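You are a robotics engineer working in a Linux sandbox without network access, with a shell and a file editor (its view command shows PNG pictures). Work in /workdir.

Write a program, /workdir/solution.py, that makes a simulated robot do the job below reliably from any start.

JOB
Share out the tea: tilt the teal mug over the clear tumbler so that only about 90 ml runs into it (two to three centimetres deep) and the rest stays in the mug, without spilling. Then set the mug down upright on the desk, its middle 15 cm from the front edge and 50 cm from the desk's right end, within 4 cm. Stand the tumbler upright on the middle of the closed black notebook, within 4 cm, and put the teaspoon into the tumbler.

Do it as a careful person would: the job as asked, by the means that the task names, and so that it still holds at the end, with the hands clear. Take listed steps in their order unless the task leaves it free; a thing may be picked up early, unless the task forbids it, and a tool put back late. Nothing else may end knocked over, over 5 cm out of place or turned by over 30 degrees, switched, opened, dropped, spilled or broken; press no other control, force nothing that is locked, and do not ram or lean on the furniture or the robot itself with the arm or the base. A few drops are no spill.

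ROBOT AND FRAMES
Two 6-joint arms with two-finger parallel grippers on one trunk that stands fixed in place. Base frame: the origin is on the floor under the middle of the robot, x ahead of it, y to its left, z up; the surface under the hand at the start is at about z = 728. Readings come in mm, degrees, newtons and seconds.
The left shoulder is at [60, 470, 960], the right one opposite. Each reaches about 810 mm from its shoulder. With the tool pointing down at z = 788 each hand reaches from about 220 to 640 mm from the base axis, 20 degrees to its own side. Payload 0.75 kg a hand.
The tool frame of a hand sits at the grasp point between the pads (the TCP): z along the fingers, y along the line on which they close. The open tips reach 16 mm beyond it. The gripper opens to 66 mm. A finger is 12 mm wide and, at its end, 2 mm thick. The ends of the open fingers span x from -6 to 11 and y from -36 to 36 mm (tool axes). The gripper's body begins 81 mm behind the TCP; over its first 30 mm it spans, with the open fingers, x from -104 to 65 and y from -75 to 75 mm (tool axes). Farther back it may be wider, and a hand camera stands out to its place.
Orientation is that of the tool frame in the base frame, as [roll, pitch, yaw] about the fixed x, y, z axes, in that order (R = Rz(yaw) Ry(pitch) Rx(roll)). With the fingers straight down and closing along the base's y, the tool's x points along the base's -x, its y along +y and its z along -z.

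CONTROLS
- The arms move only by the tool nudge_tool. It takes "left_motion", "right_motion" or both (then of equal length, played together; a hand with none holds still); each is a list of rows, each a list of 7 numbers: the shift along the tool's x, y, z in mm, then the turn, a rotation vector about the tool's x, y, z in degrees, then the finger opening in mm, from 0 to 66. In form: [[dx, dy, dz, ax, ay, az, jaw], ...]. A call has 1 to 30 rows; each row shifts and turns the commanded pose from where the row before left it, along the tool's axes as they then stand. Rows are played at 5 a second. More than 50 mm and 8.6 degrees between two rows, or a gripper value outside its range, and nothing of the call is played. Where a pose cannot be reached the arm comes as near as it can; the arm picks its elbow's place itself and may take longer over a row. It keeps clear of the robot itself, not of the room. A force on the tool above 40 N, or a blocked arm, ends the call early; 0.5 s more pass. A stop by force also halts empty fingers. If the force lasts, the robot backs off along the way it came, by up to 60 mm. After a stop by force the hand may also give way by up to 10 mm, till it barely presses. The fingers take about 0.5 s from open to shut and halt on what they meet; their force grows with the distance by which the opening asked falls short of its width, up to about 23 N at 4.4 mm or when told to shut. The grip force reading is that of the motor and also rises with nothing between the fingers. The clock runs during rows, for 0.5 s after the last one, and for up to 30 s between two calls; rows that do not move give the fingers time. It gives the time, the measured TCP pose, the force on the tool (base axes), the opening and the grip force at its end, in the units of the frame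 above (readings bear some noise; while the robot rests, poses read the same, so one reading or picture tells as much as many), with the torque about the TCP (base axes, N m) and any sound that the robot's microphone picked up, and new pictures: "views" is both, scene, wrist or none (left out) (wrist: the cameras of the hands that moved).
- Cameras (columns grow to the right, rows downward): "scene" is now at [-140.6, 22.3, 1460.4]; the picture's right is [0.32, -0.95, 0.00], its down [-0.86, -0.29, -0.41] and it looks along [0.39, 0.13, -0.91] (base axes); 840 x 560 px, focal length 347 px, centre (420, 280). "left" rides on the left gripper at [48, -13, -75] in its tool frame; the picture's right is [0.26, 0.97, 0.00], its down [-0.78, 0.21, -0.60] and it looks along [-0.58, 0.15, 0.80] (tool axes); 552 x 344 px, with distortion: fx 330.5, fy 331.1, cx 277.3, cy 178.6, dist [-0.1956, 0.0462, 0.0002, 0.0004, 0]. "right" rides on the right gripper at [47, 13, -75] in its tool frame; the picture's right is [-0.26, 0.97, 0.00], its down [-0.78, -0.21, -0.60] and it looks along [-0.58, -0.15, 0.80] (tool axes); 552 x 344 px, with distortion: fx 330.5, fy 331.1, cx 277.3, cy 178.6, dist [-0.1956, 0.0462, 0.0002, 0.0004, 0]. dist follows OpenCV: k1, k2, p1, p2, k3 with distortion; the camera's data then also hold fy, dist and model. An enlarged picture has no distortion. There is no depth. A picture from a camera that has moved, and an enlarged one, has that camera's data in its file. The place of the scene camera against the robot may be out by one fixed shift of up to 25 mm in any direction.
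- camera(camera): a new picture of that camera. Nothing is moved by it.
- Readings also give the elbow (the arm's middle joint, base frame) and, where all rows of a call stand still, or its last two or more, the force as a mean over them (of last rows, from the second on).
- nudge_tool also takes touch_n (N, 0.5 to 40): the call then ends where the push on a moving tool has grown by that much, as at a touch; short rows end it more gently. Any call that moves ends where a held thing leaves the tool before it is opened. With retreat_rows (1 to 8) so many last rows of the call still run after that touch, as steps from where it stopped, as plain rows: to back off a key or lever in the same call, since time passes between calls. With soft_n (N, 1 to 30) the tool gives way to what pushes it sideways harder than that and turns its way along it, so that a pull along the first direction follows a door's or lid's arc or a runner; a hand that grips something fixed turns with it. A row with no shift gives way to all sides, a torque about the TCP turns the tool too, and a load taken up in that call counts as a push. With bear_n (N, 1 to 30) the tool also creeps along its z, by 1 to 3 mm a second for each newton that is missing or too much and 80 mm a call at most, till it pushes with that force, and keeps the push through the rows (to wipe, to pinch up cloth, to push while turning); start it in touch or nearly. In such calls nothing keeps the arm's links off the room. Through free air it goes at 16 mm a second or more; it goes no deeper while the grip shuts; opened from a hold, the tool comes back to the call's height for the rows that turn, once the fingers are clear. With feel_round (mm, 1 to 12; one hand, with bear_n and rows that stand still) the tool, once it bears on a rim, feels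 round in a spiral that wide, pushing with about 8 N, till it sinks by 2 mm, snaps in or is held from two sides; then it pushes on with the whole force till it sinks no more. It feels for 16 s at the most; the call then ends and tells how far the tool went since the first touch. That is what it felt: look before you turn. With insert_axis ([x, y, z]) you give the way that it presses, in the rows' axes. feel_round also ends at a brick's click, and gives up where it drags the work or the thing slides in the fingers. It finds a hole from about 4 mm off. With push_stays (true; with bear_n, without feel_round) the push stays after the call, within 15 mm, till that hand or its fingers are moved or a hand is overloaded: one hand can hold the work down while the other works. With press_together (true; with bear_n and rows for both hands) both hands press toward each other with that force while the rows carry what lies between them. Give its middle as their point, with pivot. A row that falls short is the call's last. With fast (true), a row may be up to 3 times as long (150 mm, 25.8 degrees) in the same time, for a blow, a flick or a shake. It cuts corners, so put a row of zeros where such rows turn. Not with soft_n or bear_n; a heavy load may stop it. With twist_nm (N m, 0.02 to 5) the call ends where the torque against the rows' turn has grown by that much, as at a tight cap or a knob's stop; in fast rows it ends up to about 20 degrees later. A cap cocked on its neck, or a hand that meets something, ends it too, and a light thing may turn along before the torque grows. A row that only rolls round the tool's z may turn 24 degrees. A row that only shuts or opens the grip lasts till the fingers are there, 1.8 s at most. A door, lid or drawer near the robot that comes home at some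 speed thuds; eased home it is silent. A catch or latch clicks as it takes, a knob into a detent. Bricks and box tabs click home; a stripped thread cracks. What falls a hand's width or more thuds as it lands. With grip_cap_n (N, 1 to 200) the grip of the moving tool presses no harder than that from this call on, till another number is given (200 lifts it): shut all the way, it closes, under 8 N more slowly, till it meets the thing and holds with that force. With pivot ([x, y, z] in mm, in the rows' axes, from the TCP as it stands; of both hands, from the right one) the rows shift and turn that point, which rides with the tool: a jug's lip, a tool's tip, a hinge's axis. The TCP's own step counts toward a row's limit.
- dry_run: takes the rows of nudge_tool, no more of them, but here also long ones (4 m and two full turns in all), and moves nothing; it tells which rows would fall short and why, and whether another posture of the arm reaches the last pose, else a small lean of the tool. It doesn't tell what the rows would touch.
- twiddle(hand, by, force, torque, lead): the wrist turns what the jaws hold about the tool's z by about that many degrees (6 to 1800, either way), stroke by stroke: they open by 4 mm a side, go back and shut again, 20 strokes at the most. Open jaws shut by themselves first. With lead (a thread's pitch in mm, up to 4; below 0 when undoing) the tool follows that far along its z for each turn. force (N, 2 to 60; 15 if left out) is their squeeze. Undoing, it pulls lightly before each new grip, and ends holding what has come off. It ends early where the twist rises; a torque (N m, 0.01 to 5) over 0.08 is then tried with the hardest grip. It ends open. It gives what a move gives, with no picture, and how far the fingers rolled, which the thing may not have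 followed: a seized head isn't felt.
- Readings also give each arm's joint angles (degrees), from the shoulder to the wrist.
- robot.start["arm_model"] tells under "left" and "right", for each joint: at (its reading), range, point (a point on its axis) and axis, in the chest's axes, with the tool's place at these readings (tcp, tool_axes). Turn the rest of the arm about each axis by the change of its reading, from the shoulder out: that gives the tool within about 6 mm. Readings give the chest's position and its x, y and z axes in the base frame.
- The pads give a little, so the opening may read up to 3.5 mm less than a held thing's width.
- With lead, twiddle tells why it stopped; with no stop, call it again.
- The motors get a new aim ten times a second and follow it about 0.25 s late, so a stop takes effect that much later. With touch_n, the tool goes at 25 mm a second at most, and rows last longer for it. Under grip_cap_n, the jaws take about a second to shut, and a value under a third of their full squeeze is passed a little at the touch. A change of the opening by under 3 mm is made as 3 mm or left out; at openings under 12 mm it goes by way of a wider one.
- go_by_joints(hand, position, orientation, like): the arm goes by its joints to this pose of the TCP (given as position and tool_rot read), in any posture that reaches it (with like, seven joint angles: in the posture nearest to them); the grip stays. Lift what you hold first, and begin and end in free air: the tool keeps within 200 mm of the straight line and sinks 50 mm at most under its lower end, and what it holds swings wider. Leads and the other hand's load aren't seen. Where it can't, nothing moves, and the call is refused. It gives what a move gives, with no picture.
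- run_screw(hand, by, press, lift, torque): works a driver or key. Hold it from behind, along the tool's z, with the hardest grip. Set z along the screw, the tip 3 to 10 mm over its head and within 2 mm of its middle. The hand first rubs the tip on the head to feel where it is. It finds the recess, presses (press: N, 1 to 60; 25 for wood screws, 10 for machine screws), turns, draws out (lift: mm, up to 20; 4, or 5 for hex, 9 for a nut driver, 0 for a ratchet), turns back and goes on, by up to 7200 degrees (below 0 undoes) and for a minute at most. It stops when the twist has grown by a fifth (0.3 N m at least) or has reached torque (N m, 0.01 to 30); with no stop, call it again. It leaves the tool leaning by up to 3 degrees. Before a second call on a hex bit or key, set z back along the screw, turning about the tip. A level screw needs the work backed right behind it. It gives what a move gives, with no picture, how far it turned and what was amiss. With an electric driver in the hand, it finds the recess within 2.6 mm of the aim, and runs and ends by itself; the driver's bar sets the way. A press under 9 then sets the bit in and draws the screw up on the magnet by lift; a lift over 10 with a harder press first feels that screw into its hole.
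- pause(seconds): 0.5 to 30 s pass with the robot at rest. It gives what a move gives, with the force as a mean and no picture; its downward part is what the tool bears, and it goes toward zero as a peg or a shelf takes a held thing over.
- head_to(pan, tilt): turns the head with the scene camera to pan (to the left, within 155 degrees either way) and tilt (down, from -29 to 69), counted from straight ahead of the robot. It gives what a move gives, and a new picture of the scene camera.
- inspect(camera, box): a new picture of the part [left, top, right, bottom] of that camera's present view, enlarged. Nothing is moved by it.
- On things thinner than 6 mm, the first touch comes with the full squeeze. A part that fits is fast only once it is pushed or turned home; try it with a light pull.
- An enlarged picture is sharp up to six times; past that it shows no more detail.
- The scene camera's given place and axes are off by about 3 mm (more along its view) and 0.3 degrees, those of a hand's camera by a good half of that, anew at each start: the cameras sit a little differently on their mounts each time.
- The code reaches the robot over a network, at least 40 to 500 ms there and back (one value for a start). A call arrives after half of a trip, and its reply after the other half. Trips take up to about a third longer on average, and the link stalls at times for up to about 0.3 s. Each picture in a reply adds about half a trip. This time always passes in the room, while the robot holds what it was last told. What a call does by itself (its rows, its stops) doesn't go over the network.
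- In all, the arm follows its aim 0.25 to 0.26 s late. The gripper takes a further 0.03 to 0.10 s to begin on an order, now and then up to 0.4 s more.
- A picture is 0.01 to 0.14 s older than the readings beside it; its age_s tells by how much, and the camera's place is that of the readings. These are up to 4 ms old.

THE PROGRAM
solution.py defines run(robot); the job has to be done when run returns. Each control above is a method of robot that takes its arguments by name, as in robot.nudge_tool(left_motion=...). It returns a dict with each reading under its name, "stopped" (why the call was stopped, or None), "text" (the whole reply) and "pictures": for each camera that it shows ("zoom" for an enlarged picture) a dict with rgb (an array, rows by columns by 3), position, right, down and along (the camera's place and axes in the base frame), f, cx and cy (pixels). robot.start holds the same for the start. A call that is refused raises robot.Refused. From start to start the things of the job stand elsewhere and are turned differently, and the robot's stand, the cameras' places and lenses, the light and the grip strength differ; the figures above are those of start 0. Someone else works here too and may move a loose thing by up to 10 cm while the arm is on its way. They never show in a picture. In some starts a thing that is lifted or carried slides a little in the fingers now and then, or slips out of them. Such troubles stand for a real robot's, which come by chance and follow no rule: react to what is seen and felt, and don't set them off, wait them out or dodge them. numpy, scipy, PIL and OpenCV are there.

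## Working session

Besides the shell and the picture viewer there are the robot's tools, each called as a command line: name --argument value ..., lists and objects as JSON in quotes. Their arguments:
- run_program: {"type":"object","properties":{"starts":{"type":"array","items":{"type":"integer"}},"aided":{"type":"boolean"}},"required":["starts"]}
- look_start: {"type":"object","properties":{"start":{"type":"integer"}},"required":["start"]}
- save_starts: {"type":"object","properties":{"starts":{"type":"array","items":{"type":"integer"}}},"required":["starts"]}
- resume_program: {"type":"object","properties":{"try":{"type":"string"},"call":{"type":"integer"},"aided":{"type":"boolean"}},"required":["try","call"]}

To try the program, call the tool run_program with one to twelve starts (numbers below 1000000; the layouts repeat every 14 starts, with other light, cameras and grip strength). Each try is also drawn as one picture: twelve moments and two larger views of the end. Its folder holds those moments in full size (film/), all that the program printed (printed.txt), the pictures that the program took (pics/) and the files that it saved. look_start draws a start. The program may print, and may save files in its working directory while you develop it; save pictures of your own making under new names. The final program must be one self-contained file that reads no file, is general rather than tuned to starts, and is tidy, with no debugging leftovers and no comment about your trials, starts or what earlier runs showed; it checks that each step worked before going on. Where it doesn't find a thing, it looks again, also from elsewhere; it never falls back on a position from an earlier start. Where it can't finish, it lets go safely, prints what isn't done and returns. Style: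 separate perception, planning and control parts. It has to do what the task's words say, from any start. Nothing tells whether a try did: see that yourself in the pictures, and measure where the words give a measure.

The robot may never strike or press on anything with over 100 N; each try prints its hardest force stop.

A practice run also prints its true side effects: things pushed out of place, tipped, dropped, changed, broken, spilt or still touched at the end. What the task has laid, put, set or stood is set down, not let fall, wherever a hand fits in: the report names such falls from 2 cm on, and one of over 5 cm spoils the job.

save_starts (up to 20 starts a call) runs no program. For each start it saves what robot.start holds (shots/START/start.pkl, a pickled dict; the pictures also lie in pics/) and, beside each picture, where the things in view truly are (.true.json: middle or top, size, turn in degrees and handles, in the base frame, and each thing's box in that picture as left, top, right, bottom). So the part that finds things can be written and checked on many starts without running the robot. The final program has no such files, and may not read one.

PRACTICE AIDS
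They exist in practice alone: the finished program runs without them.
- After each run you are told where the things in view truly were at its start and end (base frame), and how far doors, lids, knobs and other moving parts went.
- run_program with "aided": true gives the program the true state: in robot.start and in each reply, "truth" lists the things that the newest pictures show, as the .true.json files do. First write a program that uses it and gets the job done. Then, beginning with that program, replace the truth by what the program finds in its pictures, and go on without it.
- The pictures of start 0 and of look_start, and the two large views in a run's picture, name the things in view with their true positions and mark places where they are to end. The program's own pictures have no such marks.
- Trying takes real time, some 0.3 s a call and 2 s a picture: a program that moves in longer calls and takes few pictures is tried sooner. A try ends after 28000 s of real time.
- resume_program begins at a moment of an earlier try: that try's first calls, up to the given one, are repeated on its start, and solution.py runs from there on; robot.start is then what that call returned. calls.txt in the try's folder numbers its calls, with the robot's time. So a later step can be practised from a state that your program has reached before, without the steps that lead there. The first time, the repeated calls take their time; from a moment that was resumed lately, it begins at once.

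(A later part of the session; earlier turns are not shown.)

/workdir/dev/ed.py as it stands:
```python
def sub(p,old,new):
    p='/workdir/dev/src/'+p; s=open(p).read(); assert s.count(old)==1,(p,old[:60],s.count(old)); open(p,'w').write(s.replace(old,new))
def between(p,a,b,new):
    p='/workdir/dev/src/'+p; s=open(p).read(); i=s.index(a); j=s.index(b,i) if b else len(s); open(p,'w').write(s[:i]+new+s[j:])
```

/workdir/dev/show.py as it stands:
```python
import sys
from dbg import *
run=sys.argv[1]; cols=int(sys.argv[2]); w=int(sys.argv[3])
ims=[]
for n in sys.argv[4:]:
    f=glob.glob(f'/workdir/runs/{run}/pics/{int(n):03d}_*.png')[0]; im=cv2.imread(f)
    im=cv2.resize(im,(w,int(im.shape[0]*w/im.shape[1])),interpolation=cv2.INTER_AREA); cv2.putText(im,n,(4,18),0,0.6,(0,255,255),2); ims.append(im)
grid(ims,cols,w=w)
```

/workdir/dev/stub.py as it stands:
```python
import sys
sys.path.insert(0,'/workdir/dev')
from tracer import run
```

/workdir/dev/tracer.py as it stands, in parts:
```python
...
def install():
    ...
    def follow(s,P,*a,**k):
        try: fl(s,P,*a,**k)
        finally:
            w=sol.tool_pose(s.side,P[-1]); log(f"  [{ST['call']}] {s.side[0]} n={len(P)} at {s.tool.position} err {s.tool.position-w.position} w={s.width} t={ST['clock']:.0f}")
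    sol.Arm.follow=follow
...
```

View /tmp/a.png

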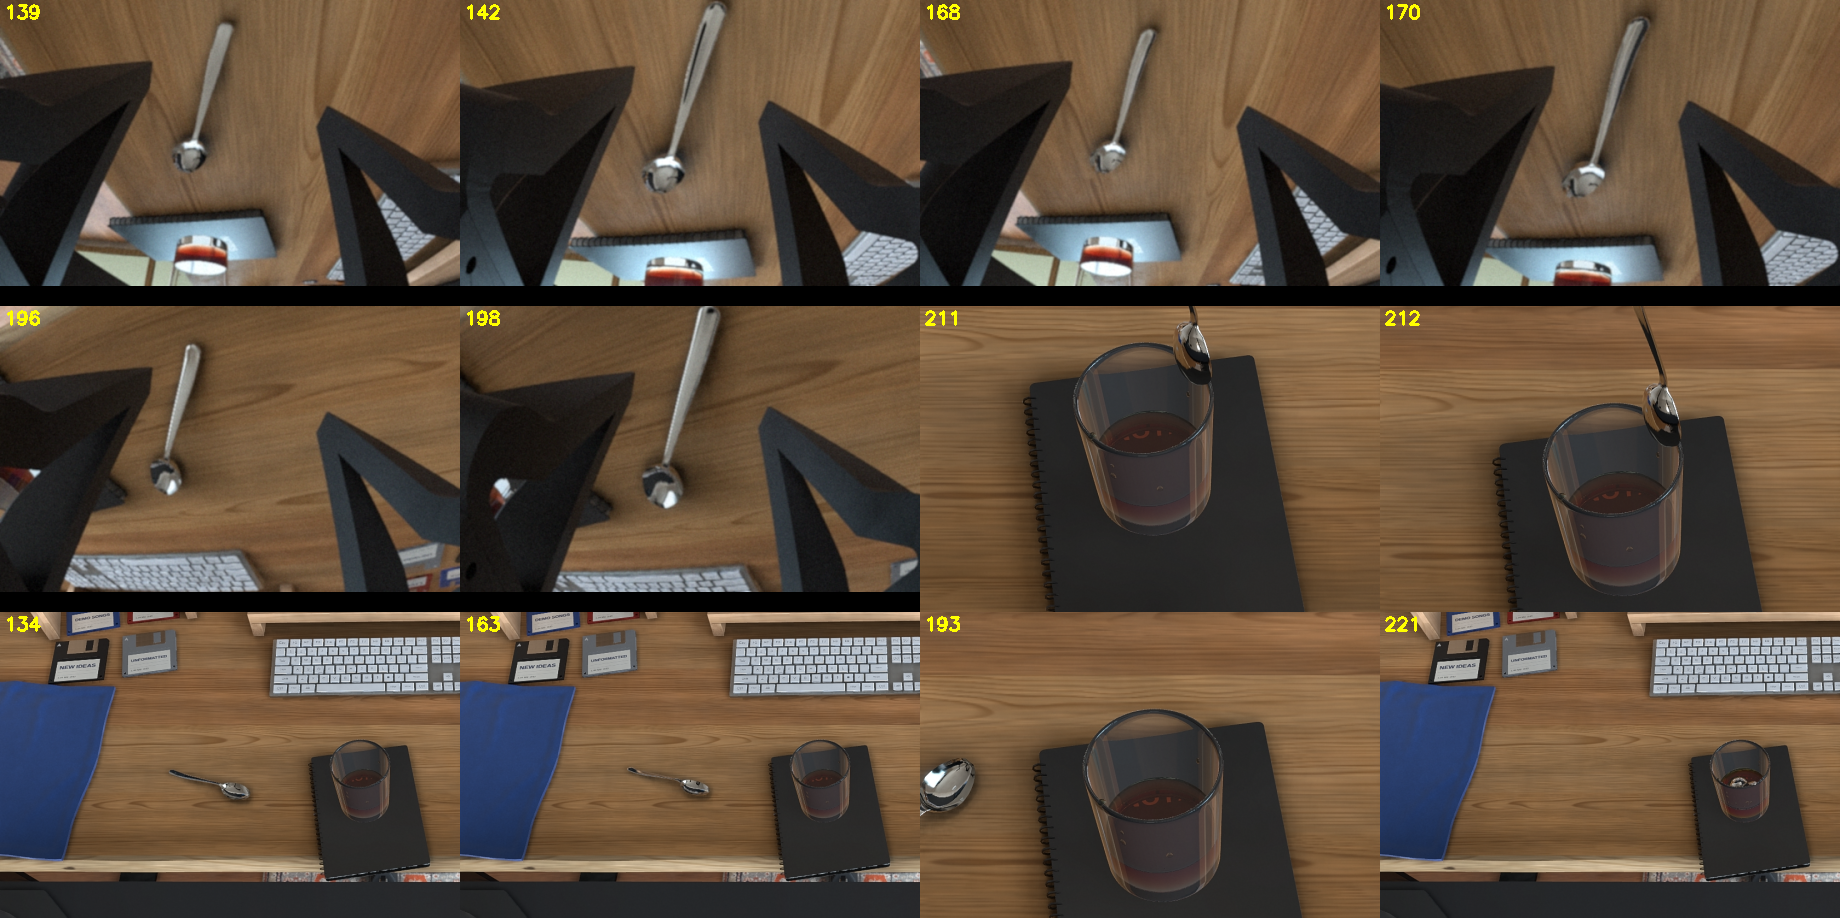

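```bash
cd /workdir/dev; for s in 308 310; do ls ../runs/030_start$s/pics | grep png | sed -n 4,45p | sed 's/.png//' | tr '\n' ' '; echo; done
```

```text
004_scene 005_zoom 006_zoom 007_zoom 008_scene 009_scene 014_right 015_zoom 020_zoom 021_zoom 022_zoom 023_zoom 024_zoom 027_right 029_right 031_right 037_right 040_right 041_zoom 042_zoom 046_zoom 048_zoom 049_zoom 050_right 054_right 055_zoom 058_right 059_zoom 060_zoom 064_zoom 066_zoom 067_zoom 068_right 072_right 073_zoom 076_right 078_right 079_zoom 096_zoom 097_zoom 098_zoom 099_zoom 
004_scene 005_zoom 006_zoom 007_zoom 008_scene 009_scene 014_right 015_zoom 020_zoom 021_zoom 022_zoom 023_zoom 024_zoom 027_right 030_right 033_right 038_right 042_right 043_zoom 045_zoom 050_zoom 053_zoom 054_zoom 055_right 060_right 061_zoom 064_right 065_zoom 066_zoom 070_zoom 072_zoom 073_zoom 074_right 078_right 079_zoom 082_right 084_right 085_zoom 101_zoom 102_zoom 103_zoom 104_zoom 
```

```bash
cd /workdir/dev; python show.py 030_start308 4 460 24 49 55 73; cp /tmp/a.png /tmp/b.png; python show.py 030_start310 4 460 24 54 61 79; python -c "
import cv2,numpy as np
cv2.imwrite('/tmp/a.png',np.vstack([cv2.imread('/tmp/b.png'),cv2.imread('/tmp/a.png')]))"; cat t29.py
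```

```text
from dbg import *
import re
for f in sorted(glob.glob('/workdir/runs/02*/log.txt')):
    run=f.split('/')[-2]; C,V=trace(run); mug=None; sight=None; ch=None; pour=None; pre=None; lastm=None
    for l in open(f):
        m=re.search(r'tea_in_mug: ([\d.]+)',l)
        if m: mug=float(m[1])
        m=re.search(r'choose mug \d+ (\w+) face (\S+) lean (\S+)',l)
        if m: ch=m[3]
        m=re.search(r'\[(\d+)\] find_held_mug: rim\[(.*?)\] tilt ([\d.]+)@(\S+) .*q=([\d.]+)',l)
        if m: sight=(float(m[3]),truth(C,int(m[1]),'mug')['tilt'],m[5],int(m[1]))
        m=re.search(r'\[(\d+)\] r n=(\d+) at',l)
        if m and int(m[2])>13 and sight and 0<int(m[1])-sight[3]<6 and sight[0]>25 and pour is None: pour=(int(m[2]),sight)
        m=re.search(r'tea_in_tumbler: ([\d.]+)',l)
        if m:
            print(run,'lean',ch,'mug %.0f'%mug,'start %.1f'%(tilt_holding(mug-(pre or 0))-9),'end %.1f'%tilt_holding(mug-95.5),'rows',pour and pour[0],'sight/true/q',pour and pour[1][:3],'->',m[1]); pour=None; pre=float(m[1])
```

View /tmp/a.png

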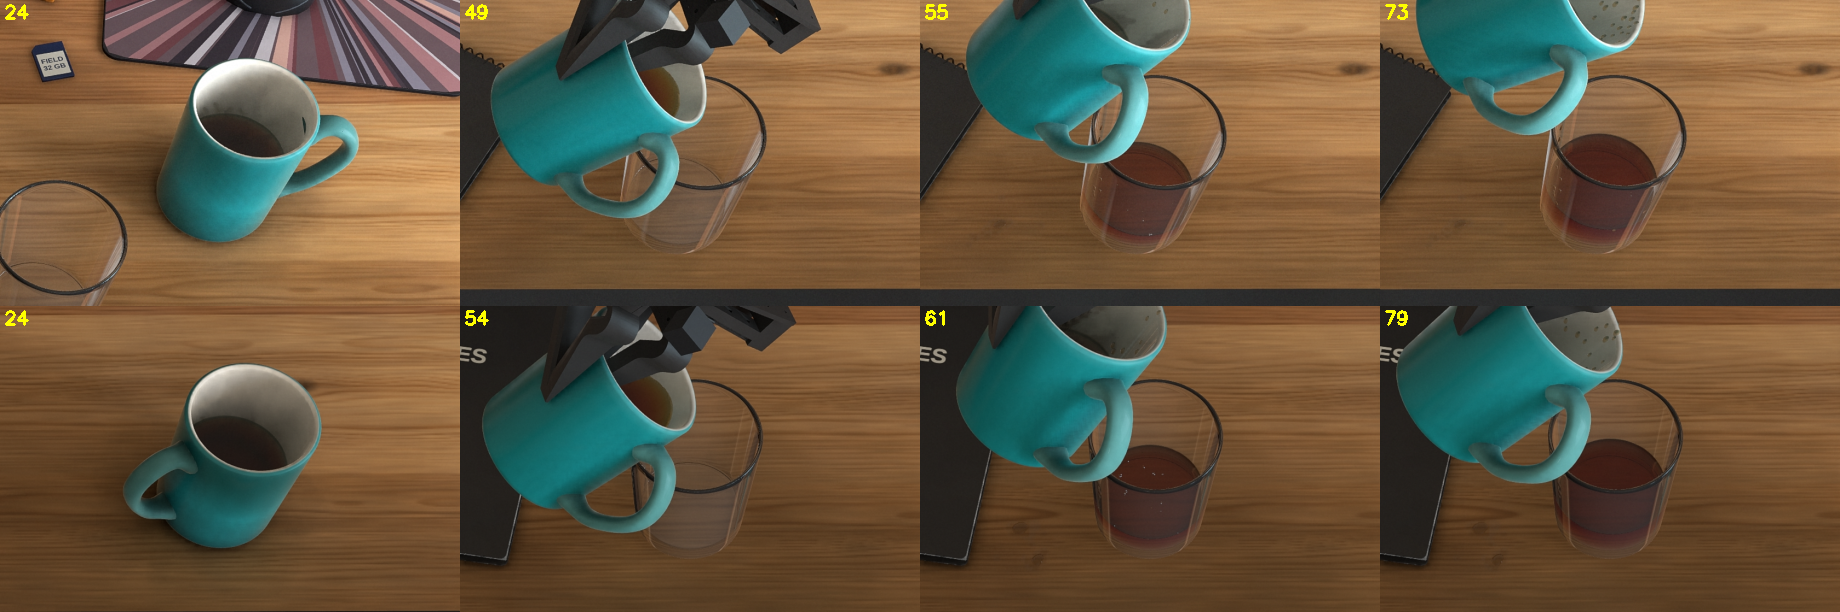

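```bash
cd /workdir/dev; for s in 311; do ls ../runs/030_start$s/pics | grep png | sed -n 28,110p | sed 's/.png//' | tr '\n' ' '; echo; done; for s in 308 310; do sed -n 30,64p ../runs/030_start$s/calls.txt | awk '{printf "%s:%s:%s ", $1,$2,substr($4,1,3)}'; echo; done;  sed -n 110,171p ../runs/030_start313/calls.txt | awk '{printf "%s:%s:%s ", $1,$2,substr($4,1,3)}'; echo;  ls ../runs/030_start313/pics | grep png | tail -28 | sed 's/.png//' | tr '\n' ' '
```

```text
060_right 061_zoom 064_right 066_right 067_zoom 086_zoom 087_zoom 088_zoom 089_zoom 093_right 096_right 098_right 105_zoom 133_zoom 134_zoom 135_zoom 136_zoom 140_left 143_left 145_left 157_zoom 158_zoom 159_zoom 160_zoom 161_zoom 162_zoom 163_zoom 164_zoom 165_zoom 166_zoom 167_zoom 168_zoom 169_zoom 171_right 175_right 177_zoom 179_left 183_right 185_zoom 186_zoom 187_zoom 188_zoom 189_zoom 190_zoom 191_zoom 192_zoom 193_zoom 194_zoom 195_zoom 196_zoom 197_zoom 200_right 202_zoom 204_right 206_zoom 208_left 212_right 214_zoom 215_zoom 216_zoom 217_zoom 222_left 224_left 226_left 232_zoom 266_zoom 267_zoom 268_zoom 269_zoom 270_zoom 271_zoom 274_left 276_left 290_zoom 291_zoom 297_zoom 298_zoom 300_zoom 301_zoom 302_zoom 
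30:62.6:nud 31:62.6:cam 32:64.7:ins 33:64.8:ins 34:67.1:nud 35:68.1:nud 36:68.2:ins 37:69.8:nud 38:69.8:ins 39:70.2:ins 40:70.3:cam 41:76.9:nud 42:79.3:nud 43:79.3:cam 44:80.8:ins 45:82.7:nud 46:82.8:cam 47:84.4:ins 48:84.5:ins 49:87.5:nud 50:88.4:nud 51:88.5:ins 52:90.1:nud 53:90.1:ins 54:90.5:ins 55:90.6:cam 56:96.3:nud 57:98.6:nud 58:98.7:cam 59:100.4:ins 60:104.7:nud 61:104.8:cam 62:108.3:nud 63:108.3:cam 64:109.7:ins 
30:67.5:cam 31:73.0:nud 32:77.1:nud 33:77.3:cam 34:79.8:ins 35:80.3:ins 36:82.8:nud 37:84.2:nud 38:85.4:nud 39:85.7:ins 40:87.8:nud 41:89.2:nud 42:89.5:ins 43:90.3:ins 44:90.8:cam 45:97.7:nud 46:100.3:nud 47:100.6:cam 48:102.7:ins 49:104.9:nud 50:105.2:cam 51:106.8:ins 52:107.3:ins 53:109.8:nud 54:111.2:nud 55:111.5:ins 56:113.5:nud 57:113.7:ins 58:114.5:ins 59:115.0:cam 60:121.4:nud 61:124.0:nud 62:124.3:cam 63:125.8:ins 64:131.3:nud 
110:184.1:nud 111:185.6:nud 112:188.2:nud 113:189.6:nud 114:194.2:nud 115:198.8:nud 116:203.5:nud 117:203.6:ins 118:203.8:ins 119:204.0:ins 120:204.5:ins 121:207.0:ins 122:212.7:ins 123:218.9:nud 124:219.0:cam 125:221.4:nud 126:221.5:cam 127:223.1:nud 128:224.1:nud 129:225.1:nud 130:226.2:nud 131:227.2:nud 132:228.2:nud 133:229.6:nud 134:234.0:nud 135:239.0:nud 136:239.1:ins 137:239.3:ins 138:239.6:ins 139:240.1:ins 140:242.9:ins 141:249.4:ins 142:255.8:nud 143:255.9:cam 144:258.3:nud 145:259.3:nud 146:259.4:cam 147:261.0:nud 148:262.1:nud 149:263.1:nud 150:264.1:nud 151:265.1:nud 152:266.1:nud 153:267.1:nud 154:268.5:nud 155:271.7:nud 156:276.5:nud 157:281.1:nud 158:281.2:ins 159:285.0:ins 160:287.1:nud 161:291.7:nud 162:292.8:nud 163:294.2:nud 164:296.2:nud 165:297.8:nud 166:303.6:nud 167:303.7:ins 168:303.9:ins 169:304.2:ins 170:304.8:ins 171:307.5:ins 
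091_zoom 097_left 101_left 104_left 113_zoom 143_zoom 144_zoom 145_zoom 146_zoom 147_zoom 148_zoom 151_left 153_left 164_zoom 165_zoom 166_zoom 167_zoom 168_zoom 169_zoom 172_left 175_left 189_zoom 190_zoom 199_zoom 200_zoom 201_zoom 202_zoom 203_zoom 
```

View /workdir/runs/030_start311/film.png

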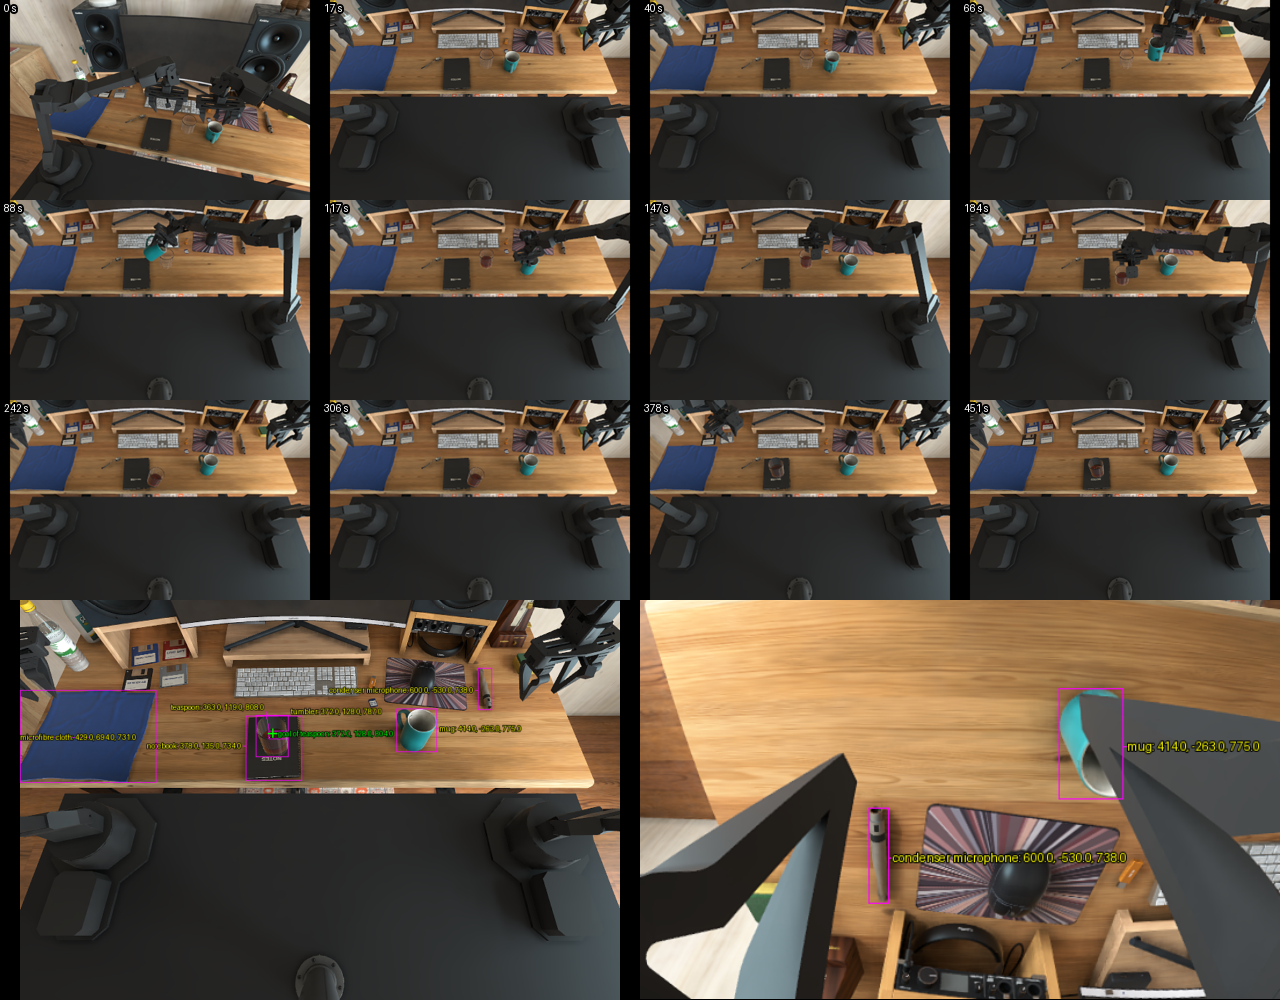

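```bash
cd /workdir/dev; python show.py 030_start311 4 460 136 145 160 161 162 163 188 189 215 216 217 222
```

```text
(no output)
```

View /tmp/a.png

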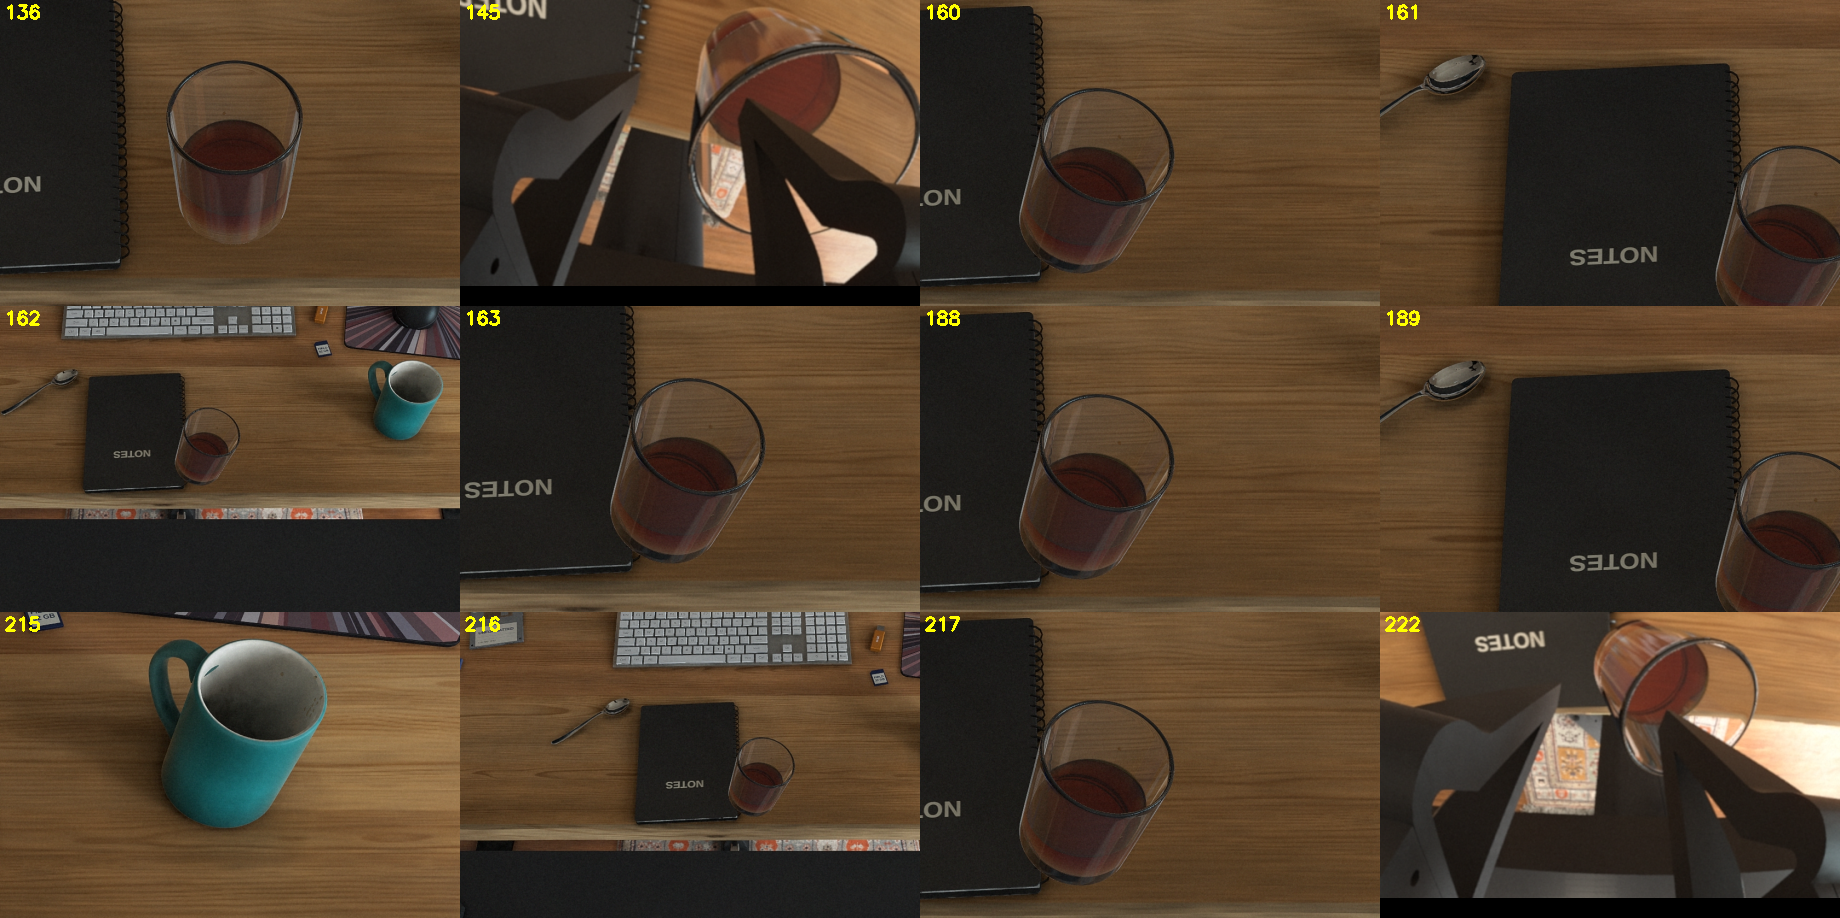

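```bash
cd /workdir/dev; cp stub.py ../solution.py; python - <<'E'
from ed import *
s=open('tracer.py').read()
s=s.replace("""w={s.width} t={ST['clock']:.0f}")""","""w={s.width} f={s.support} t={ST['clock']:.0f}")""")
open('tracer.py','w').write(s)
E
```

```text
(no output)
```

run_program --starts '[308,310,313]' --aided true

```text
start 308: the program ran to its end; ended at 358 s after 196 calls; force stops 0; side effects: none; picture: runs/031_start308/film.png
truly, at the start (base frame, mm): mug middle [378.0, -285.0, 775.0], turned -93.0 degrees; tumbler middle [289.0, -140.0, 774.0], turned -37.0 degrees; desk front top [335.0, -100.0, 728.0], turned -90.0 degrees; notebook middle [371.0, 76.0, 734.0], turned 149.0 degrees; teaspoon middle [320.0, 323.0, 735.0], turned -180.0 degrees; menu key middle [531.0, 50.0, 736.0], slid to -0.0 (shut 0.0, open 2.0); right ctrl key middle [531.0, 27.0, 736.0], slid to -0.0 (shut 0.0, open 2.0); altgr key middle [530.0, 74.0, 736.0], slid to -0.0 (shut 0.0, open 2.0); left key middle [532.0, 1.0, 736.0], slid to -0.0 (shut 0.0, open 2.0); down key middle [532.0, -16.0, 736.0], slid to -0.0 (shut 0.0, open 2.0); monitor power button middle [671.0, -215.0, 868.0], slid to -0.0 (shut 0.0, open 2.0); slash key middle [549.0, 64.0, 738.0], slid to -0.0 (shut 0.0, open 2.0); right shift key middle [550.0, 36.0, 738.0], slid to -0.0 (shut 0.0, open 2.0); right key middle [533.0, -34.0, 736.0], slid to -0.0 (shut 0.0, open 2.0); point key middle [549.0, 82.0, 738.0], slid to -0.0 (shut 0.0, open 2.0); comma key middle [549.0, 100.0, 738.0], slid to -0.0 (shut 0.0, open 2.0)
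truly, at the end (base frame, mm): mug middle [348.0, -269.0, 775.0], turned -179.0 degrees; tumbler middle [373.0, 74.0, 787.0], turned 153.0 degrees; desk front top [335.0, -100.0, 728.0], turned -90.0 degrees; notebook middle [371.0, 76.0, 734.0], turned 149.0 degrees; teaspoon middle [365.0, 65.0, 808.0], turned 45.0 degrees; microfibre cloth middle [379.0, 694.0, 731.0], its own corners [[213.0, 864.0, 731.0], [211.0, 540.0, 732.0], [534.0, 532.0, 731.0], [536.0, 855.0, 733.0]], 100% lying open; condenser microphone middle [550.0, -530.0, 738.0], turned 87.0 degrees; headphone volume knob middle [668.0, -490.0, 849.0], turned to 0.0 degrees (shut 0.0, open 270.0); main volume knob middle [673.0, -461.0, 842.0], turned to 45.0 degrees (shut 0.0, open 270.0); wireless mouse middle [595.0, -338.0, 752.0], turned -104.0 degrees; mouse pad middle [580.0, -346.0, 729.0], turned -98.0 degrees; right mouse button middle [620.0, -360.0, 762.0], slid to -0.0 (shut 0.0, open 1.0); headphone plug middle [678.0, -492.0, 822.0], turned -100.0 degrees; monitor mix knob middle [686.0, -392.0, 848.0], turned to 135.0 degrees (shut 0.0, open 270.0)
truly, parts that move: menu key slides from 0 (shut) to 2 (open) mm: -0 at the start, -0 to -0 on the way, -0 at the end; right ctrl key slides from 0 (shut) to 2 (open) mm: -0 at the start, -0 to -0 on the way, -0 at the end; altgr key slides from 0 (shut) to 2 (open) mm: -0 at the start, -0 to -0 on the way, -0 at the end; left key slides from 0 (shut) to 2 (open) mm: -0 at the start, -0 to -0 on the way, -0 at the end; down key slides from 0 (shut) to 2 (open) mm: -0 at the start, -0 to -0 on the way, -0 at the end; monitor power button slides from 0 (shut) to 2 (open) mm: -0 at the start, -0 to -0 on the way, -0 at the end; slash key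 slides from 0 (shut) to 2 (open) mm: -0 at the start, -0 to -0 on the way, -0 at the end; right shift key slides from 0 (shut) to 2 (open) mm: -0 at the start, -0 to -0 on the way, -0 at the end
The tumbler holds 55 ml.
The tumbler holds 87 ml.
The job is done.

start 310: the program ran to its end; ended at 282 s after 136 calls; force stops 0; side effects: none; picture: runs/031_start310/film.png
truly, at the start (base frame, mm): mug middle [302.0, -214.0, 775.0], turned 112.0 degrees; tumbler middle [307.0, -40.0, 774.0], turned 133.0 degrees; desk front top [335.0, -100.0, 728.0], turned -90.0 degrees; notebook middle [383.0, 137.0, 734.0], turned -100.0 degrees; teaspoon middle [364.0, 315.0, 735.0], turned 103.0 degrees; space bar middle [529.0, 143.0, 736.0], slid to -0.0 (shut 0.0, open 2.0); altgr key middle [530.0, 73.0, 736.0], slid to -0.0 (shut 0.0, open 2.0); menu key middle [531.0, 50.0, 736.0], slid to -0.0 (shut 0.0, open 2.0); m key middle [548.0, 117.0, 738.0], slid to -0.0 (shut 0.0, open 2.0); n key middle [548.0, 135.0, 738.0], slid to -0.0 (shut 0.0, open 2.0); comma key middle [549.0, 99.0, 738.0], slid to -0.0 (shut 0.0, open 2.0); b key middle [547.0, 152.0, 738.0], slid to -0.0 (shut 0.0, open 2.0); alt key middle [528.0, 213.0, 736.0], slid to -0.0 (shut 0.0, open 2.0); point key middle [549.0, 82.0, 738.0], slid to -0.0 (shut 0.0, open 2.0); v key middle [547.0, 170.0, 738.0], slid to -0.0 (shut 0.0, open 2.0); right ctrl key middle [531.0, 27.0, 736.0], slid to -0.0 (shut 0.0, open 2.0)
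truly, at the end (base frame, mm): mug middle [349.0, -277.0, 775.0], turned -156.0 degrees; tumbler middle [372.0, 136.0, 787.0], turned 132.0 degrees; desk front top [335.0, -100.0, 728.0], turned -90.0 degrees; notebook middle [383.0, 137.0, 734.0], turned -100.0 degrees; teaspoon middle [365.0, 126.0, 808.0], turned 53.0 degrees; microfibre cloth middle [379.0, 694.0, 731.0], its own corners [[214.0, 864.0, 731.0], [212.0, 540.0, 732.0], [535.0, 532.0, 731.0], [537.0, 855.0, 733.0]], 100% lying open; condenser microphone middle [550.0, -530.0, 738.0], turned 87.0 degrees; headphone volume knob middle [668.0, -490.0, 849.0], turned to 0.0 degrees (shut 0.0, open 270.0); wireless mouse middle [595.0, -338.0, 752.0], turned -104.0 degrees; main volume knob middle [673.0, -461.0, 842.0], turned to 45.0 degrees (shut 0.0, open 270.0); mouse pad middle [580.0, -346.0, 729.0], turned -98.0 degrees; right mouse button middle [619.0, -360.0, 762.0], slid to -0.0 (shut 0.0, open 1.0); headphone plug middle [678.0, -492.0, 822.0], turned -100.0 degrees; monitor mix knob middle [686.0, -392.0, 848.0], turned to 135.0 degrees (shut 0.0, open 270.0)
truly, parts that move: space bar slides from 0 (shut) to 2 (open) mm: -0 at the start, -0 to -0 on the way, -0 at the end; altgr key slides from 0 (shut) to 2 (open) mm: -0 at the start, -0 to -0 on the way, -0 at the end; menu key slides from 0 (shut) to 2 (open) mm: -0 at the start, -0 to -0 on the way, -0 at the end; m key slides from 0 (shut) to 2 (open) mm: -0 at the start, -0 to -0 on the way, -0 at the end; n key slides from 0 (shut) to 2 (open) mm: -0 at the start, -0 to -0 on the way, -0 at the end; comma key slides from 0 (shut) to 2 (open) mm: -0 at the start, -0 to -0 on the way, -0 at the end; b key slides from 0 (shut)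 to 2 (open) mm: -0 at the start, -0 to -0 on the way, -0 at the end; alt key slides from 0 (shut) to 2 (open) mm: -0 at the start, -0 to -0 on the way, -0 at the end
The tumbler holds 87 ml.
The job is done.

start 313: the program ran to its end; ended at 267 s after 143 calls; force stops 0; side effects: none; picture: runs/031_start313/film.png
truly, at the start (base frame, mm): mug middle [446.0, -212.0, 775.0], turned 86.0 degrees; tumbler middle [338.0, -93.0, 774.0], turned -162.0 degrees; desk front top [385.0, -100.0, 728.0], turned -90.0 degrees; notebook middle [360.0, 96.0, 734.0], turned -82.0 degrees; teaspoon middle [289.0, 328.0, 735.0], turned -66.0 degrees; altgr key middle [580.0, 73.0, 736.0], slid to -0.0 (shut 0.0, open 2.0); space bar middle [579.0, 143.0, 736.0], slid to -0.0 (shut 0.0, open 2.0); menu key middle [581.0, 50.0, 736.0], slid to -0.0 (shut 0.0, open 2.0); right ctrl key middle [581.0, 27.0, 736.0], slid to -0.0 (shut 0.0, open 2.0); comma key middle [599.0, 99.0, 738.0], slid to -0.0 (shut 0.0, open 2.0); m key middle [598.0, 117.0, 738.0], slid to -0.0 (shut 0.0, open 2.0); point key middle [599.0, 82.0, 738.0], slid to -0.0 (shut 0.0, open 2.0); n key middle [598.0, 135.0, 738.0], slid to -0.0 (shut 0.0, open 2.0); slash key middle [599.0, 64.0, 738.0], slid to -0.0 (shut 0.0, open 2.0); b key middle [597.0, 152.0, 738.0], slid to -0.0 (shut 0.0, open 2.0); alt key middle [578.0, 212.0, 736.0], slid to -0.0 (shut 0.0, open 2.0)
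truly, at the end (base frame, mm): mug middle [391.0, -271.0, 775.0], turned 177.0 degrees; tumbler middle [364.0, 94.0, 787.0], turned -159.0 degrees; desk front top [385.0, -100.0, 728.0], turned -90.0 degrees; notebook middle [360.0, 96.0, 734.0], turned -82.0 degrees; teaspoon middle [357.0, 83.0, 808.0], turned 49.0 degrees; microfibre cloth middle [429.0, 694.0, 731.0], its own corners [[264.0, 864.0, 731.0], [262.0, 540.0, 732.0], [585.0, 532.0, 731.0], [587.0, 855.0, 733.0]], 100% lying open; condenser microphone middle [600.0, -530.0, 738.0], turned 87.0 degrees
truly, parts that move: altgr key slides from 0 (shut) to 2 (open) mm: -0 at the start, -0 to -0 on the way, -0 at the end; space bar slides from 0 (shut) to 2 (open) mm: -0 at the start, -0 to -0 on the way, -0 at the end; menu key slides from 0 (shut) to 2 (open) mm: -0 at the start, -0 to -0 on the way, -0 at the end; right ctrl key slides from 0 (shut) to 2 (open) mm: -0 at the start, -0 to -0 on the way, -0 at the end; comma key slides from 0 (shut) to 2 (open) mm: -0 at the start, -0 to -0 on the way, -0 at the end; m key slides from 0 (shut) to 2 (open) mm: -0 at the start, -0 to -0 on the way, -0 at the end; point key slides from 0 (shut) to 2 (open) mm: -0 at the start, -0 to -0 on the way, -0 at the end; n key slides from 0 (shut) to 2 (open) mm: -0 at the start, -0 to -0 on the way, -0 at the end
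The tumbler holds 90 ml.
The job is done.
```

```bash
cd /workdir/dev; sed -n '/^pour/,/^stand_mug/p' ../runs/031_start308/log.txt | cut -c1-140; grep "tea_in_mug\|choose mug" ../runs/031*/log.txt; sed -n '/^take_spoon/,/find_held_spoon/p' ../runs/031_start313/log.txt | cut -c1-120; sed -i "s#runs/02\*#runs/0[23]*#" t29.py; python t29.py | cut -c1-140 | tail -32
```

```text
pour [29] mug[376.0, -288.0, 894.0]/-95.0/2 tum[289.0, -140.0, 774.0]/-37.0/0 not[371.0, 76.0, 734.0]/149.0/0 tea[320.0, 323.0, 735.0]/-180.
  [30] r n=23 at [285.6 -58.7 941.3] err [-1.2 -2.1 -5.1] w=7.0 f=-6.0 t=62
  [31] find_gripped_mug: rim[ 289.  -104.5  945.6] tilt 33.9@-90 hNone q=0.94 pic=31
  grip [ 35.6   3.3 -29.1] [ -0.2  10.7 -56.3] drift [-0.8 -6.6 -0.6]
  [32] find_tumbler: rim[ 290.  -138.2  818.7] tilt 0.0@0 hNone q=0.70 pic=32
  [33] find_held_mug: rim[ 285.3 -100.7  940.6] tilt 33.0@-94 hNone q=0.82 pic=33
  sighted grip [ 37.3   6.4 -28.4] [  0.8  12.5 -55.9] drift [ 5.9 -4.9  4.4]
  [34] r n=7 at [291.6 -66.3 924.4] err [ 2.1 -0.3  4.8] w=6.8 f=1.9 t=66
  [35] r n=2 at [289.7 -66.1 920. ] err [ 0.2 -0.1  0.4] w=6.8 f=2.0 t=68
  [36] find_held_mug: rim[ 288.3 -109.3  907.3] tilt 44.1@-89 hNone q=0.90 pic=36
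  sighted grip [ 40.4   4.7 -28.7] [  2.6  11.6 -56.1] drift [ 6.7 -5.7  5.1]
  [37] r n=4 at [290.7 -64.4 908.5] err [-1.2  0.   1.1] w=6.8 f=2.4 t=69
  [38] find_held_mug: rim[ 288.1 -107.8  894. ] tilt 45.8@-90 hNone q=0.89 pic=38
  sighted grip [ 40.6   4.4 -28.8] [  2.7  11.4 -56.1] drift [ 6.8 -5.5  5.5]
  [39] find_tumbler: rim[ 289.9 -138.1  818.7] tilt 0.0@0 hNone q=0.59 pic=39
  [40] find_gripped_mug: rim[ 293.7 -109.6  901.5] tilt 47.8@-88 hNone q=0.92 pic=40
  [41] r n=23 at [292.  -63.2 905.7] err [-0.3 -1.5 -1.9] w=6.1 f=-10.0 t=76
  [42] r n=9 at [291.1 -58.7 952.4] err [-1.2 -0.2 -2.1] w=6.1 f=-13.7 t=79
  [43] find_gripped_mug: rim[ 291.1 -103.1  957.8] tilt 34.3@-87 hNone q=0.82 pic=43
  grip [ 33.7  -1.1 -29.4] [  3.5   9.5 -56.4] drift [ 6.8 -5.5  5.5]
  [44] tea_in_tumbler: 55.1 q=0.90 pic=44
pour [44] mug[269.0, -78.0, 913.0]/-171.0/30 tum[289.0, -140.0, 774.0]/-37.0/0 not[371.0, 76.0, 734.0]/149.0/0 tea[320.0, 323.0, 735.0]/-180
  [45] r n=6 at [305.  -63.2 949.2] err [0.8 0.4 2.5] w=6.1 f=-7.2 t=84
  [46] find_gripped_mug: rim[ 295.9 -107.4  947.3] tilt 41.5@-99 hNone q=0.84 pic=46
  grip [ 35.1  -1.7 -28.5] [  6.5   8.6 -56.3] drift [ 6.8 -5.5  5.5]
  [47] find_tumbler: rim[ 290.  -138.3  818.7] tilt 0.0@0 hNone q=0.70 pic=47
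  [48] find_held_mug: rim[ 290.4 -104.6  941.8] tilt 40.4@-101 hNone q=0.88 pic=48
  sighted grip [ 37.    1.1 -27.8] [  7.6  10.2 -55.9] drift [ 7.3 -4.2  4.6]
  [49] r n=10 at [311.3 -74.7 924.2] err [ 3.  -0.7  2.4] w=6.1 f=3.6 t=90
  [50] r n=2 at [309.4 -74.6 921.8] err [ 1.1 -0.6 -0. ] w=6.1 f=1.5 t=91
  [51] find_held_mug: rim[ 291.3 -114.9  898.9] tilt 54.4@-98 hNone q=0.89 pic=51
  sighted grip [ 39.6  -2.  -27.9] [  9.1   8.5 -55.9] drift [ 8.9 -4.6  7. ]
  [52] r n=3 at [311.8 -73.8 911.7] err [-1.4 -0.4  0.5] w=6.1 f=2.2 t=92
  [53] find_held_mug: rim[ 292.6 -113.5  887.4] tilt 55.8@-99 hNone q=0.89 pic=53
  sighted grip [ 39.7  -2.5 -28. ] [  9.2   8.2 -56. ] drift [ 9.2 -4.7  7.1]
  [54] find_tumbler: rim[ 289.7 -138.1  818.7] tilt 0.0@0 hNone q=0.64 pic=54
  [55] find_gripped_mug: rim[ 302.9 -114.5  896.2] tilt 60.3@-100 hNone q=0.83 pic=55
  [56] r n=19 at [313.1 -70.3 908.2] err [-1.4 -0.1 -2.3] w=5.9 f=-14.6 t=99
  [57] r n=9 at [314.1 -66.  958.4] err [-1.3 -0.5 -0.7] w=5.9 f=-13.9 t=102
  [58] find_gripped_mug: rim[ 302.9 -113.5  954.8] tilt 47.0@-118 hNone q=0.84 pic=58
  grip [ 36.6   5.7 -32. ] [  7.7  20.9 -52.8] drift [ 9.2 -4.7  7.1]
  [59] tea_in_tumbler: 87.1 q=1.00 pic=59
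stand_mug [59] mug[287.0, -72.0, 911.0]/176.0/46 tum[289.0, -140.0, 774.0]/-37.0/0 not[371.0, 76.0, 734.0]/149.0/0 tea[320.0, 323.0, 735.0]/
../runs/031_start308/log.txt:  [19] tea_in_mug: 142.1 q=1.00 pic=19
../runs/031_start308/log.txt:  choose mug 36 right face 157 lean 12
../runs/031_start310/log.txt:  [19] tea_in_mug: 139.9 q=1.00 pic=19
../runs/031_start310/log.txt:  choose mug 36 right face 1 lean 12
../runs/031_start313/log.txt:  [19] tea_in_mug: 138.8 q=1.00 pic=19
../runs/031_start313/log.txt:  choose mug 36 right face -29 lean 12
take_spoon [115] mug[391.0, -271.0, 775.0]/177.0/0 tum[364.0, 94.0, 787.0]/-159.0/0 not[360.0, 96.0, 734.0]/-82.0/0 tea[
  choose teaspoon 12 left face -65 lean 10
  [116] l n=23 at [276.4 365.1 816. ] err [ 1.7 -3.9 -1. ] w=66.0 f=5.9 t=218
  [117] find_spoon: [281.9 326.1 728. ] yaw 297 q=0.82 m=0.70 pic=117
  [118] l n=8 at [267.3 353.8 774.8] err [ 0.2 -0.9  1. ] w=49.9 f=6.7 t=220
  [119] find_spoon: [284. 328. 728.] yaw 298 q=0.82 m=0.72 pic=119
  [120] l n=4 at [266.7 357.9 754.6] err [-2.1  1.5 -0.2] w=32.0 f=7.7 t=222
  [121] l n=2 at [266.6 358.6 751.4] err [-0.5  0.8 -0. ] w=32.0 f=6.7 t=223
  [122] l n=2 at [266.4 358.7 748.2] err [-0.7  0.9 -0.2] w=32.0 f=7.9 t=224
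  [123] l n=2 at [266.9 358.6 746.2] err [-0.2  0.8  0.8] w=32.0 f=8.0 t=225
  [124] l n=2 at [267.5 358.1 744. ] err [0.4 0.3 1.6] w=31.7 f=13.2 t=226
  [125] l n=2 at [267.8 358.1 743.8] err [0.7 0.3 4.4] w=31.5 f=28.3 t=227
  [126] l n=2 at [267.5 357.8 744.1] err [-0.4 -0.5  0.8] w=32.0 f=-7.3 t=228
  [127] l n=3 at [266.4 357.1 745.5] err [-1.5 -1.2  2.2] w=1.3 f=-1.1 t=230
  [128] l n=13 at [267.4 356.5 856.8] err [ 1.  -0.6  1.3] w=1.3 f=-11.3 t=233
  grip [-32.2   0.   15.8] [-10.    0.  -56.4] drift [-9.3 -0.3  0. ]
  [129] l n=19 at [293.5 185.  908.3] err [ 0.3  2.3 -1.9] w=1.3 f=-1.6 t=237
  [130] l n=19 at [344.5  73.1 953.3] err [-0.6 -0.2  1.3] w=1.3 f=3.1 t=242
  grip [-32.2   0.   15.8] [-10.    0.  -56.4] drift [-9.3 -0.3  0. ]
  [131] find_tumbler_on: rim[364.9  93.  831.7] tilt 0.0@0 hNone q=0.73 pic=131
  [132] find_held_spoon: [-19.   8.   0.] q=0.00 pic=132
022_start22 lean 12 mug 149 start 44.8 end 71.8 rows 23 sight/true/q (44.3, 45, '0.85') -> 77.7
022_start23 lean 12 mug 147 start 45.1 end 72.2 rows 23 sight/true/q (44.5, 45, '0.81') -> 89.8
022_start28 lean 12 mug 132 start 47.7 end 76.0 rows 24 sight/true/q (47.5, 48, '0.94') -> 80.6
022_start31 lean -12 mug 113 start 51.0 end 81.5 rows 25 sight/true/q (50.8, 51, '0.88') -> 94.9
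022_start32 lean 12 mug 154 start 43.8 end 70.5 rows 23 sight/true/q (43.3, 44, '0.75') -> 96.2
022_start33 lean 12 mug 137 start 46.8 end 74.7 rows 24 sight/true/q (46.0, 46, '0.85') -> 63.3
022_start33 lean 12 mug 137 start 58.4 end 74.7 rows 19 sight/true/q (58.4, 59, '0.88') -> 99.1
022_start35 lean -0 mug 154 start 43.9 end 70.5 rows 23 sight/true/q (44.0, 44, '0.79') -> 83.5
027_start108 lean 12 mug 132 start 47.6 end 76.0 rows 24 sight/true/q (47.8, 48, '0.84') -> 98.9
027_start109 lean 12 mug 132 start 47.5 end 75.8 rows 24 sight/true/q (47.1, 47, '0.82') -> 80.0
027_start110 lean -12 mug 113 start 51.0 end 81.6 rows 25 sight/true/q (50.9, 51, '0.86') -> 87.8
027_start111 lean 12 mug 148 start 44.9 end 72.0 rows 23 sight/true/q (45.3, 46, '0.95') -> 87.0
027_start112 lean 12 mug 121 start 49.5 end 79.0 rows 24 sight/true/q (49.6, 50, '0.90') -> 93.7
027_start113 lean 12 mug 142 start 46.0 end 73.5 rows 23 sight/true/q (46.2, 47, '0.85') -> 94.7
027_start118 lean 12 mug 116 start 50.4 end 80.5 rows 25 sight/true/q (50.5, 51, '0.79') -> 88.1
027_start119 lean 12 mug 110 start 51.3 end 82.3 rows 25 sight/true/q (51.5, 52, '0.80') -> 87.5
027_start120 lean 12 mug 144 start 45.5 end 72.8 rows 23 sight/true/q (45.2, 46, '0.86') -> 80.0
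027_start121 lean 12 mug 138 start 46.7 end 74.5 rows 24 sight/true/q (46.9, 47, '0.86') -> 86.4
028_start135 lean 12 mug 113 start 50.9 end 81.4 rows 25 sight/true/q (51.3, 51, '0.80') -> 89.0
028_start149 lean 12 mug 113 start 50.8 end 81.3 rows 19 sight/true/q (49.4, 52, '0.60') -> 88.8
028_start163 lean 12 mug 156 start 43.6 end 70.2 rows 23 sight/true/q (40.2, 40, '0.80') -> 83.5
028_start177 lean 12 mug 152 start 44.2 end 71.1 rows 23 sight/true/q (44.5, 45, '0.79') -> 80.1
028_start191 lean 12 mug 140 start 46.2 end 73.8 rows 23 sight/true/q (46.4, 47, '0.81') -> 83.8
028_start205 lean 12 mug 121 start 49.6 end 79.1 rows 24 sight/true/q (49.5, 50, '0.82') -> 89.2
029_start135 lean 12 mug 113 start 50.9 end 81.4 rows 25 sight/true/q (50.9, 51, '0.82') -> 92.0
029_start149 lean 12 mug 114 start 50.8 end 81.2 rows 25 sight/true/q (51.0, 51, '0.81') -> 88.1
029_start191 lean 12 mug 140 start 46.3 end 73.9 rows 23 sight/true/q (46.0, 46, '0.87') -> 86.0
029_start205 lean 12 mug 120 start 49.6 end 79.1 rows 24 sight/true/q (49.4, 50, '0.86') -> 88.9
031_start308 lean 12 mug 142 start 45.9 end 73.4 rows 23 sight/true/q (45.8, 46, '0.89') -> 55.1
031_start308 lean 12 mug 142 start 55.7 end 73.4 rows 19 sight/true/q (55.8, 56, '0.89') -> 87.1
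031_start310 lean 12 mug 140 start 46.3 end 73.9 rows 23 sight/true/q (46.3, 47, '0.90') -> 86.6
031_start313 lean 12 mug 139 start 46.5 end 74.2 rows 23 sight/true/q (46.3, 47, '0.89') -> 89.9
```

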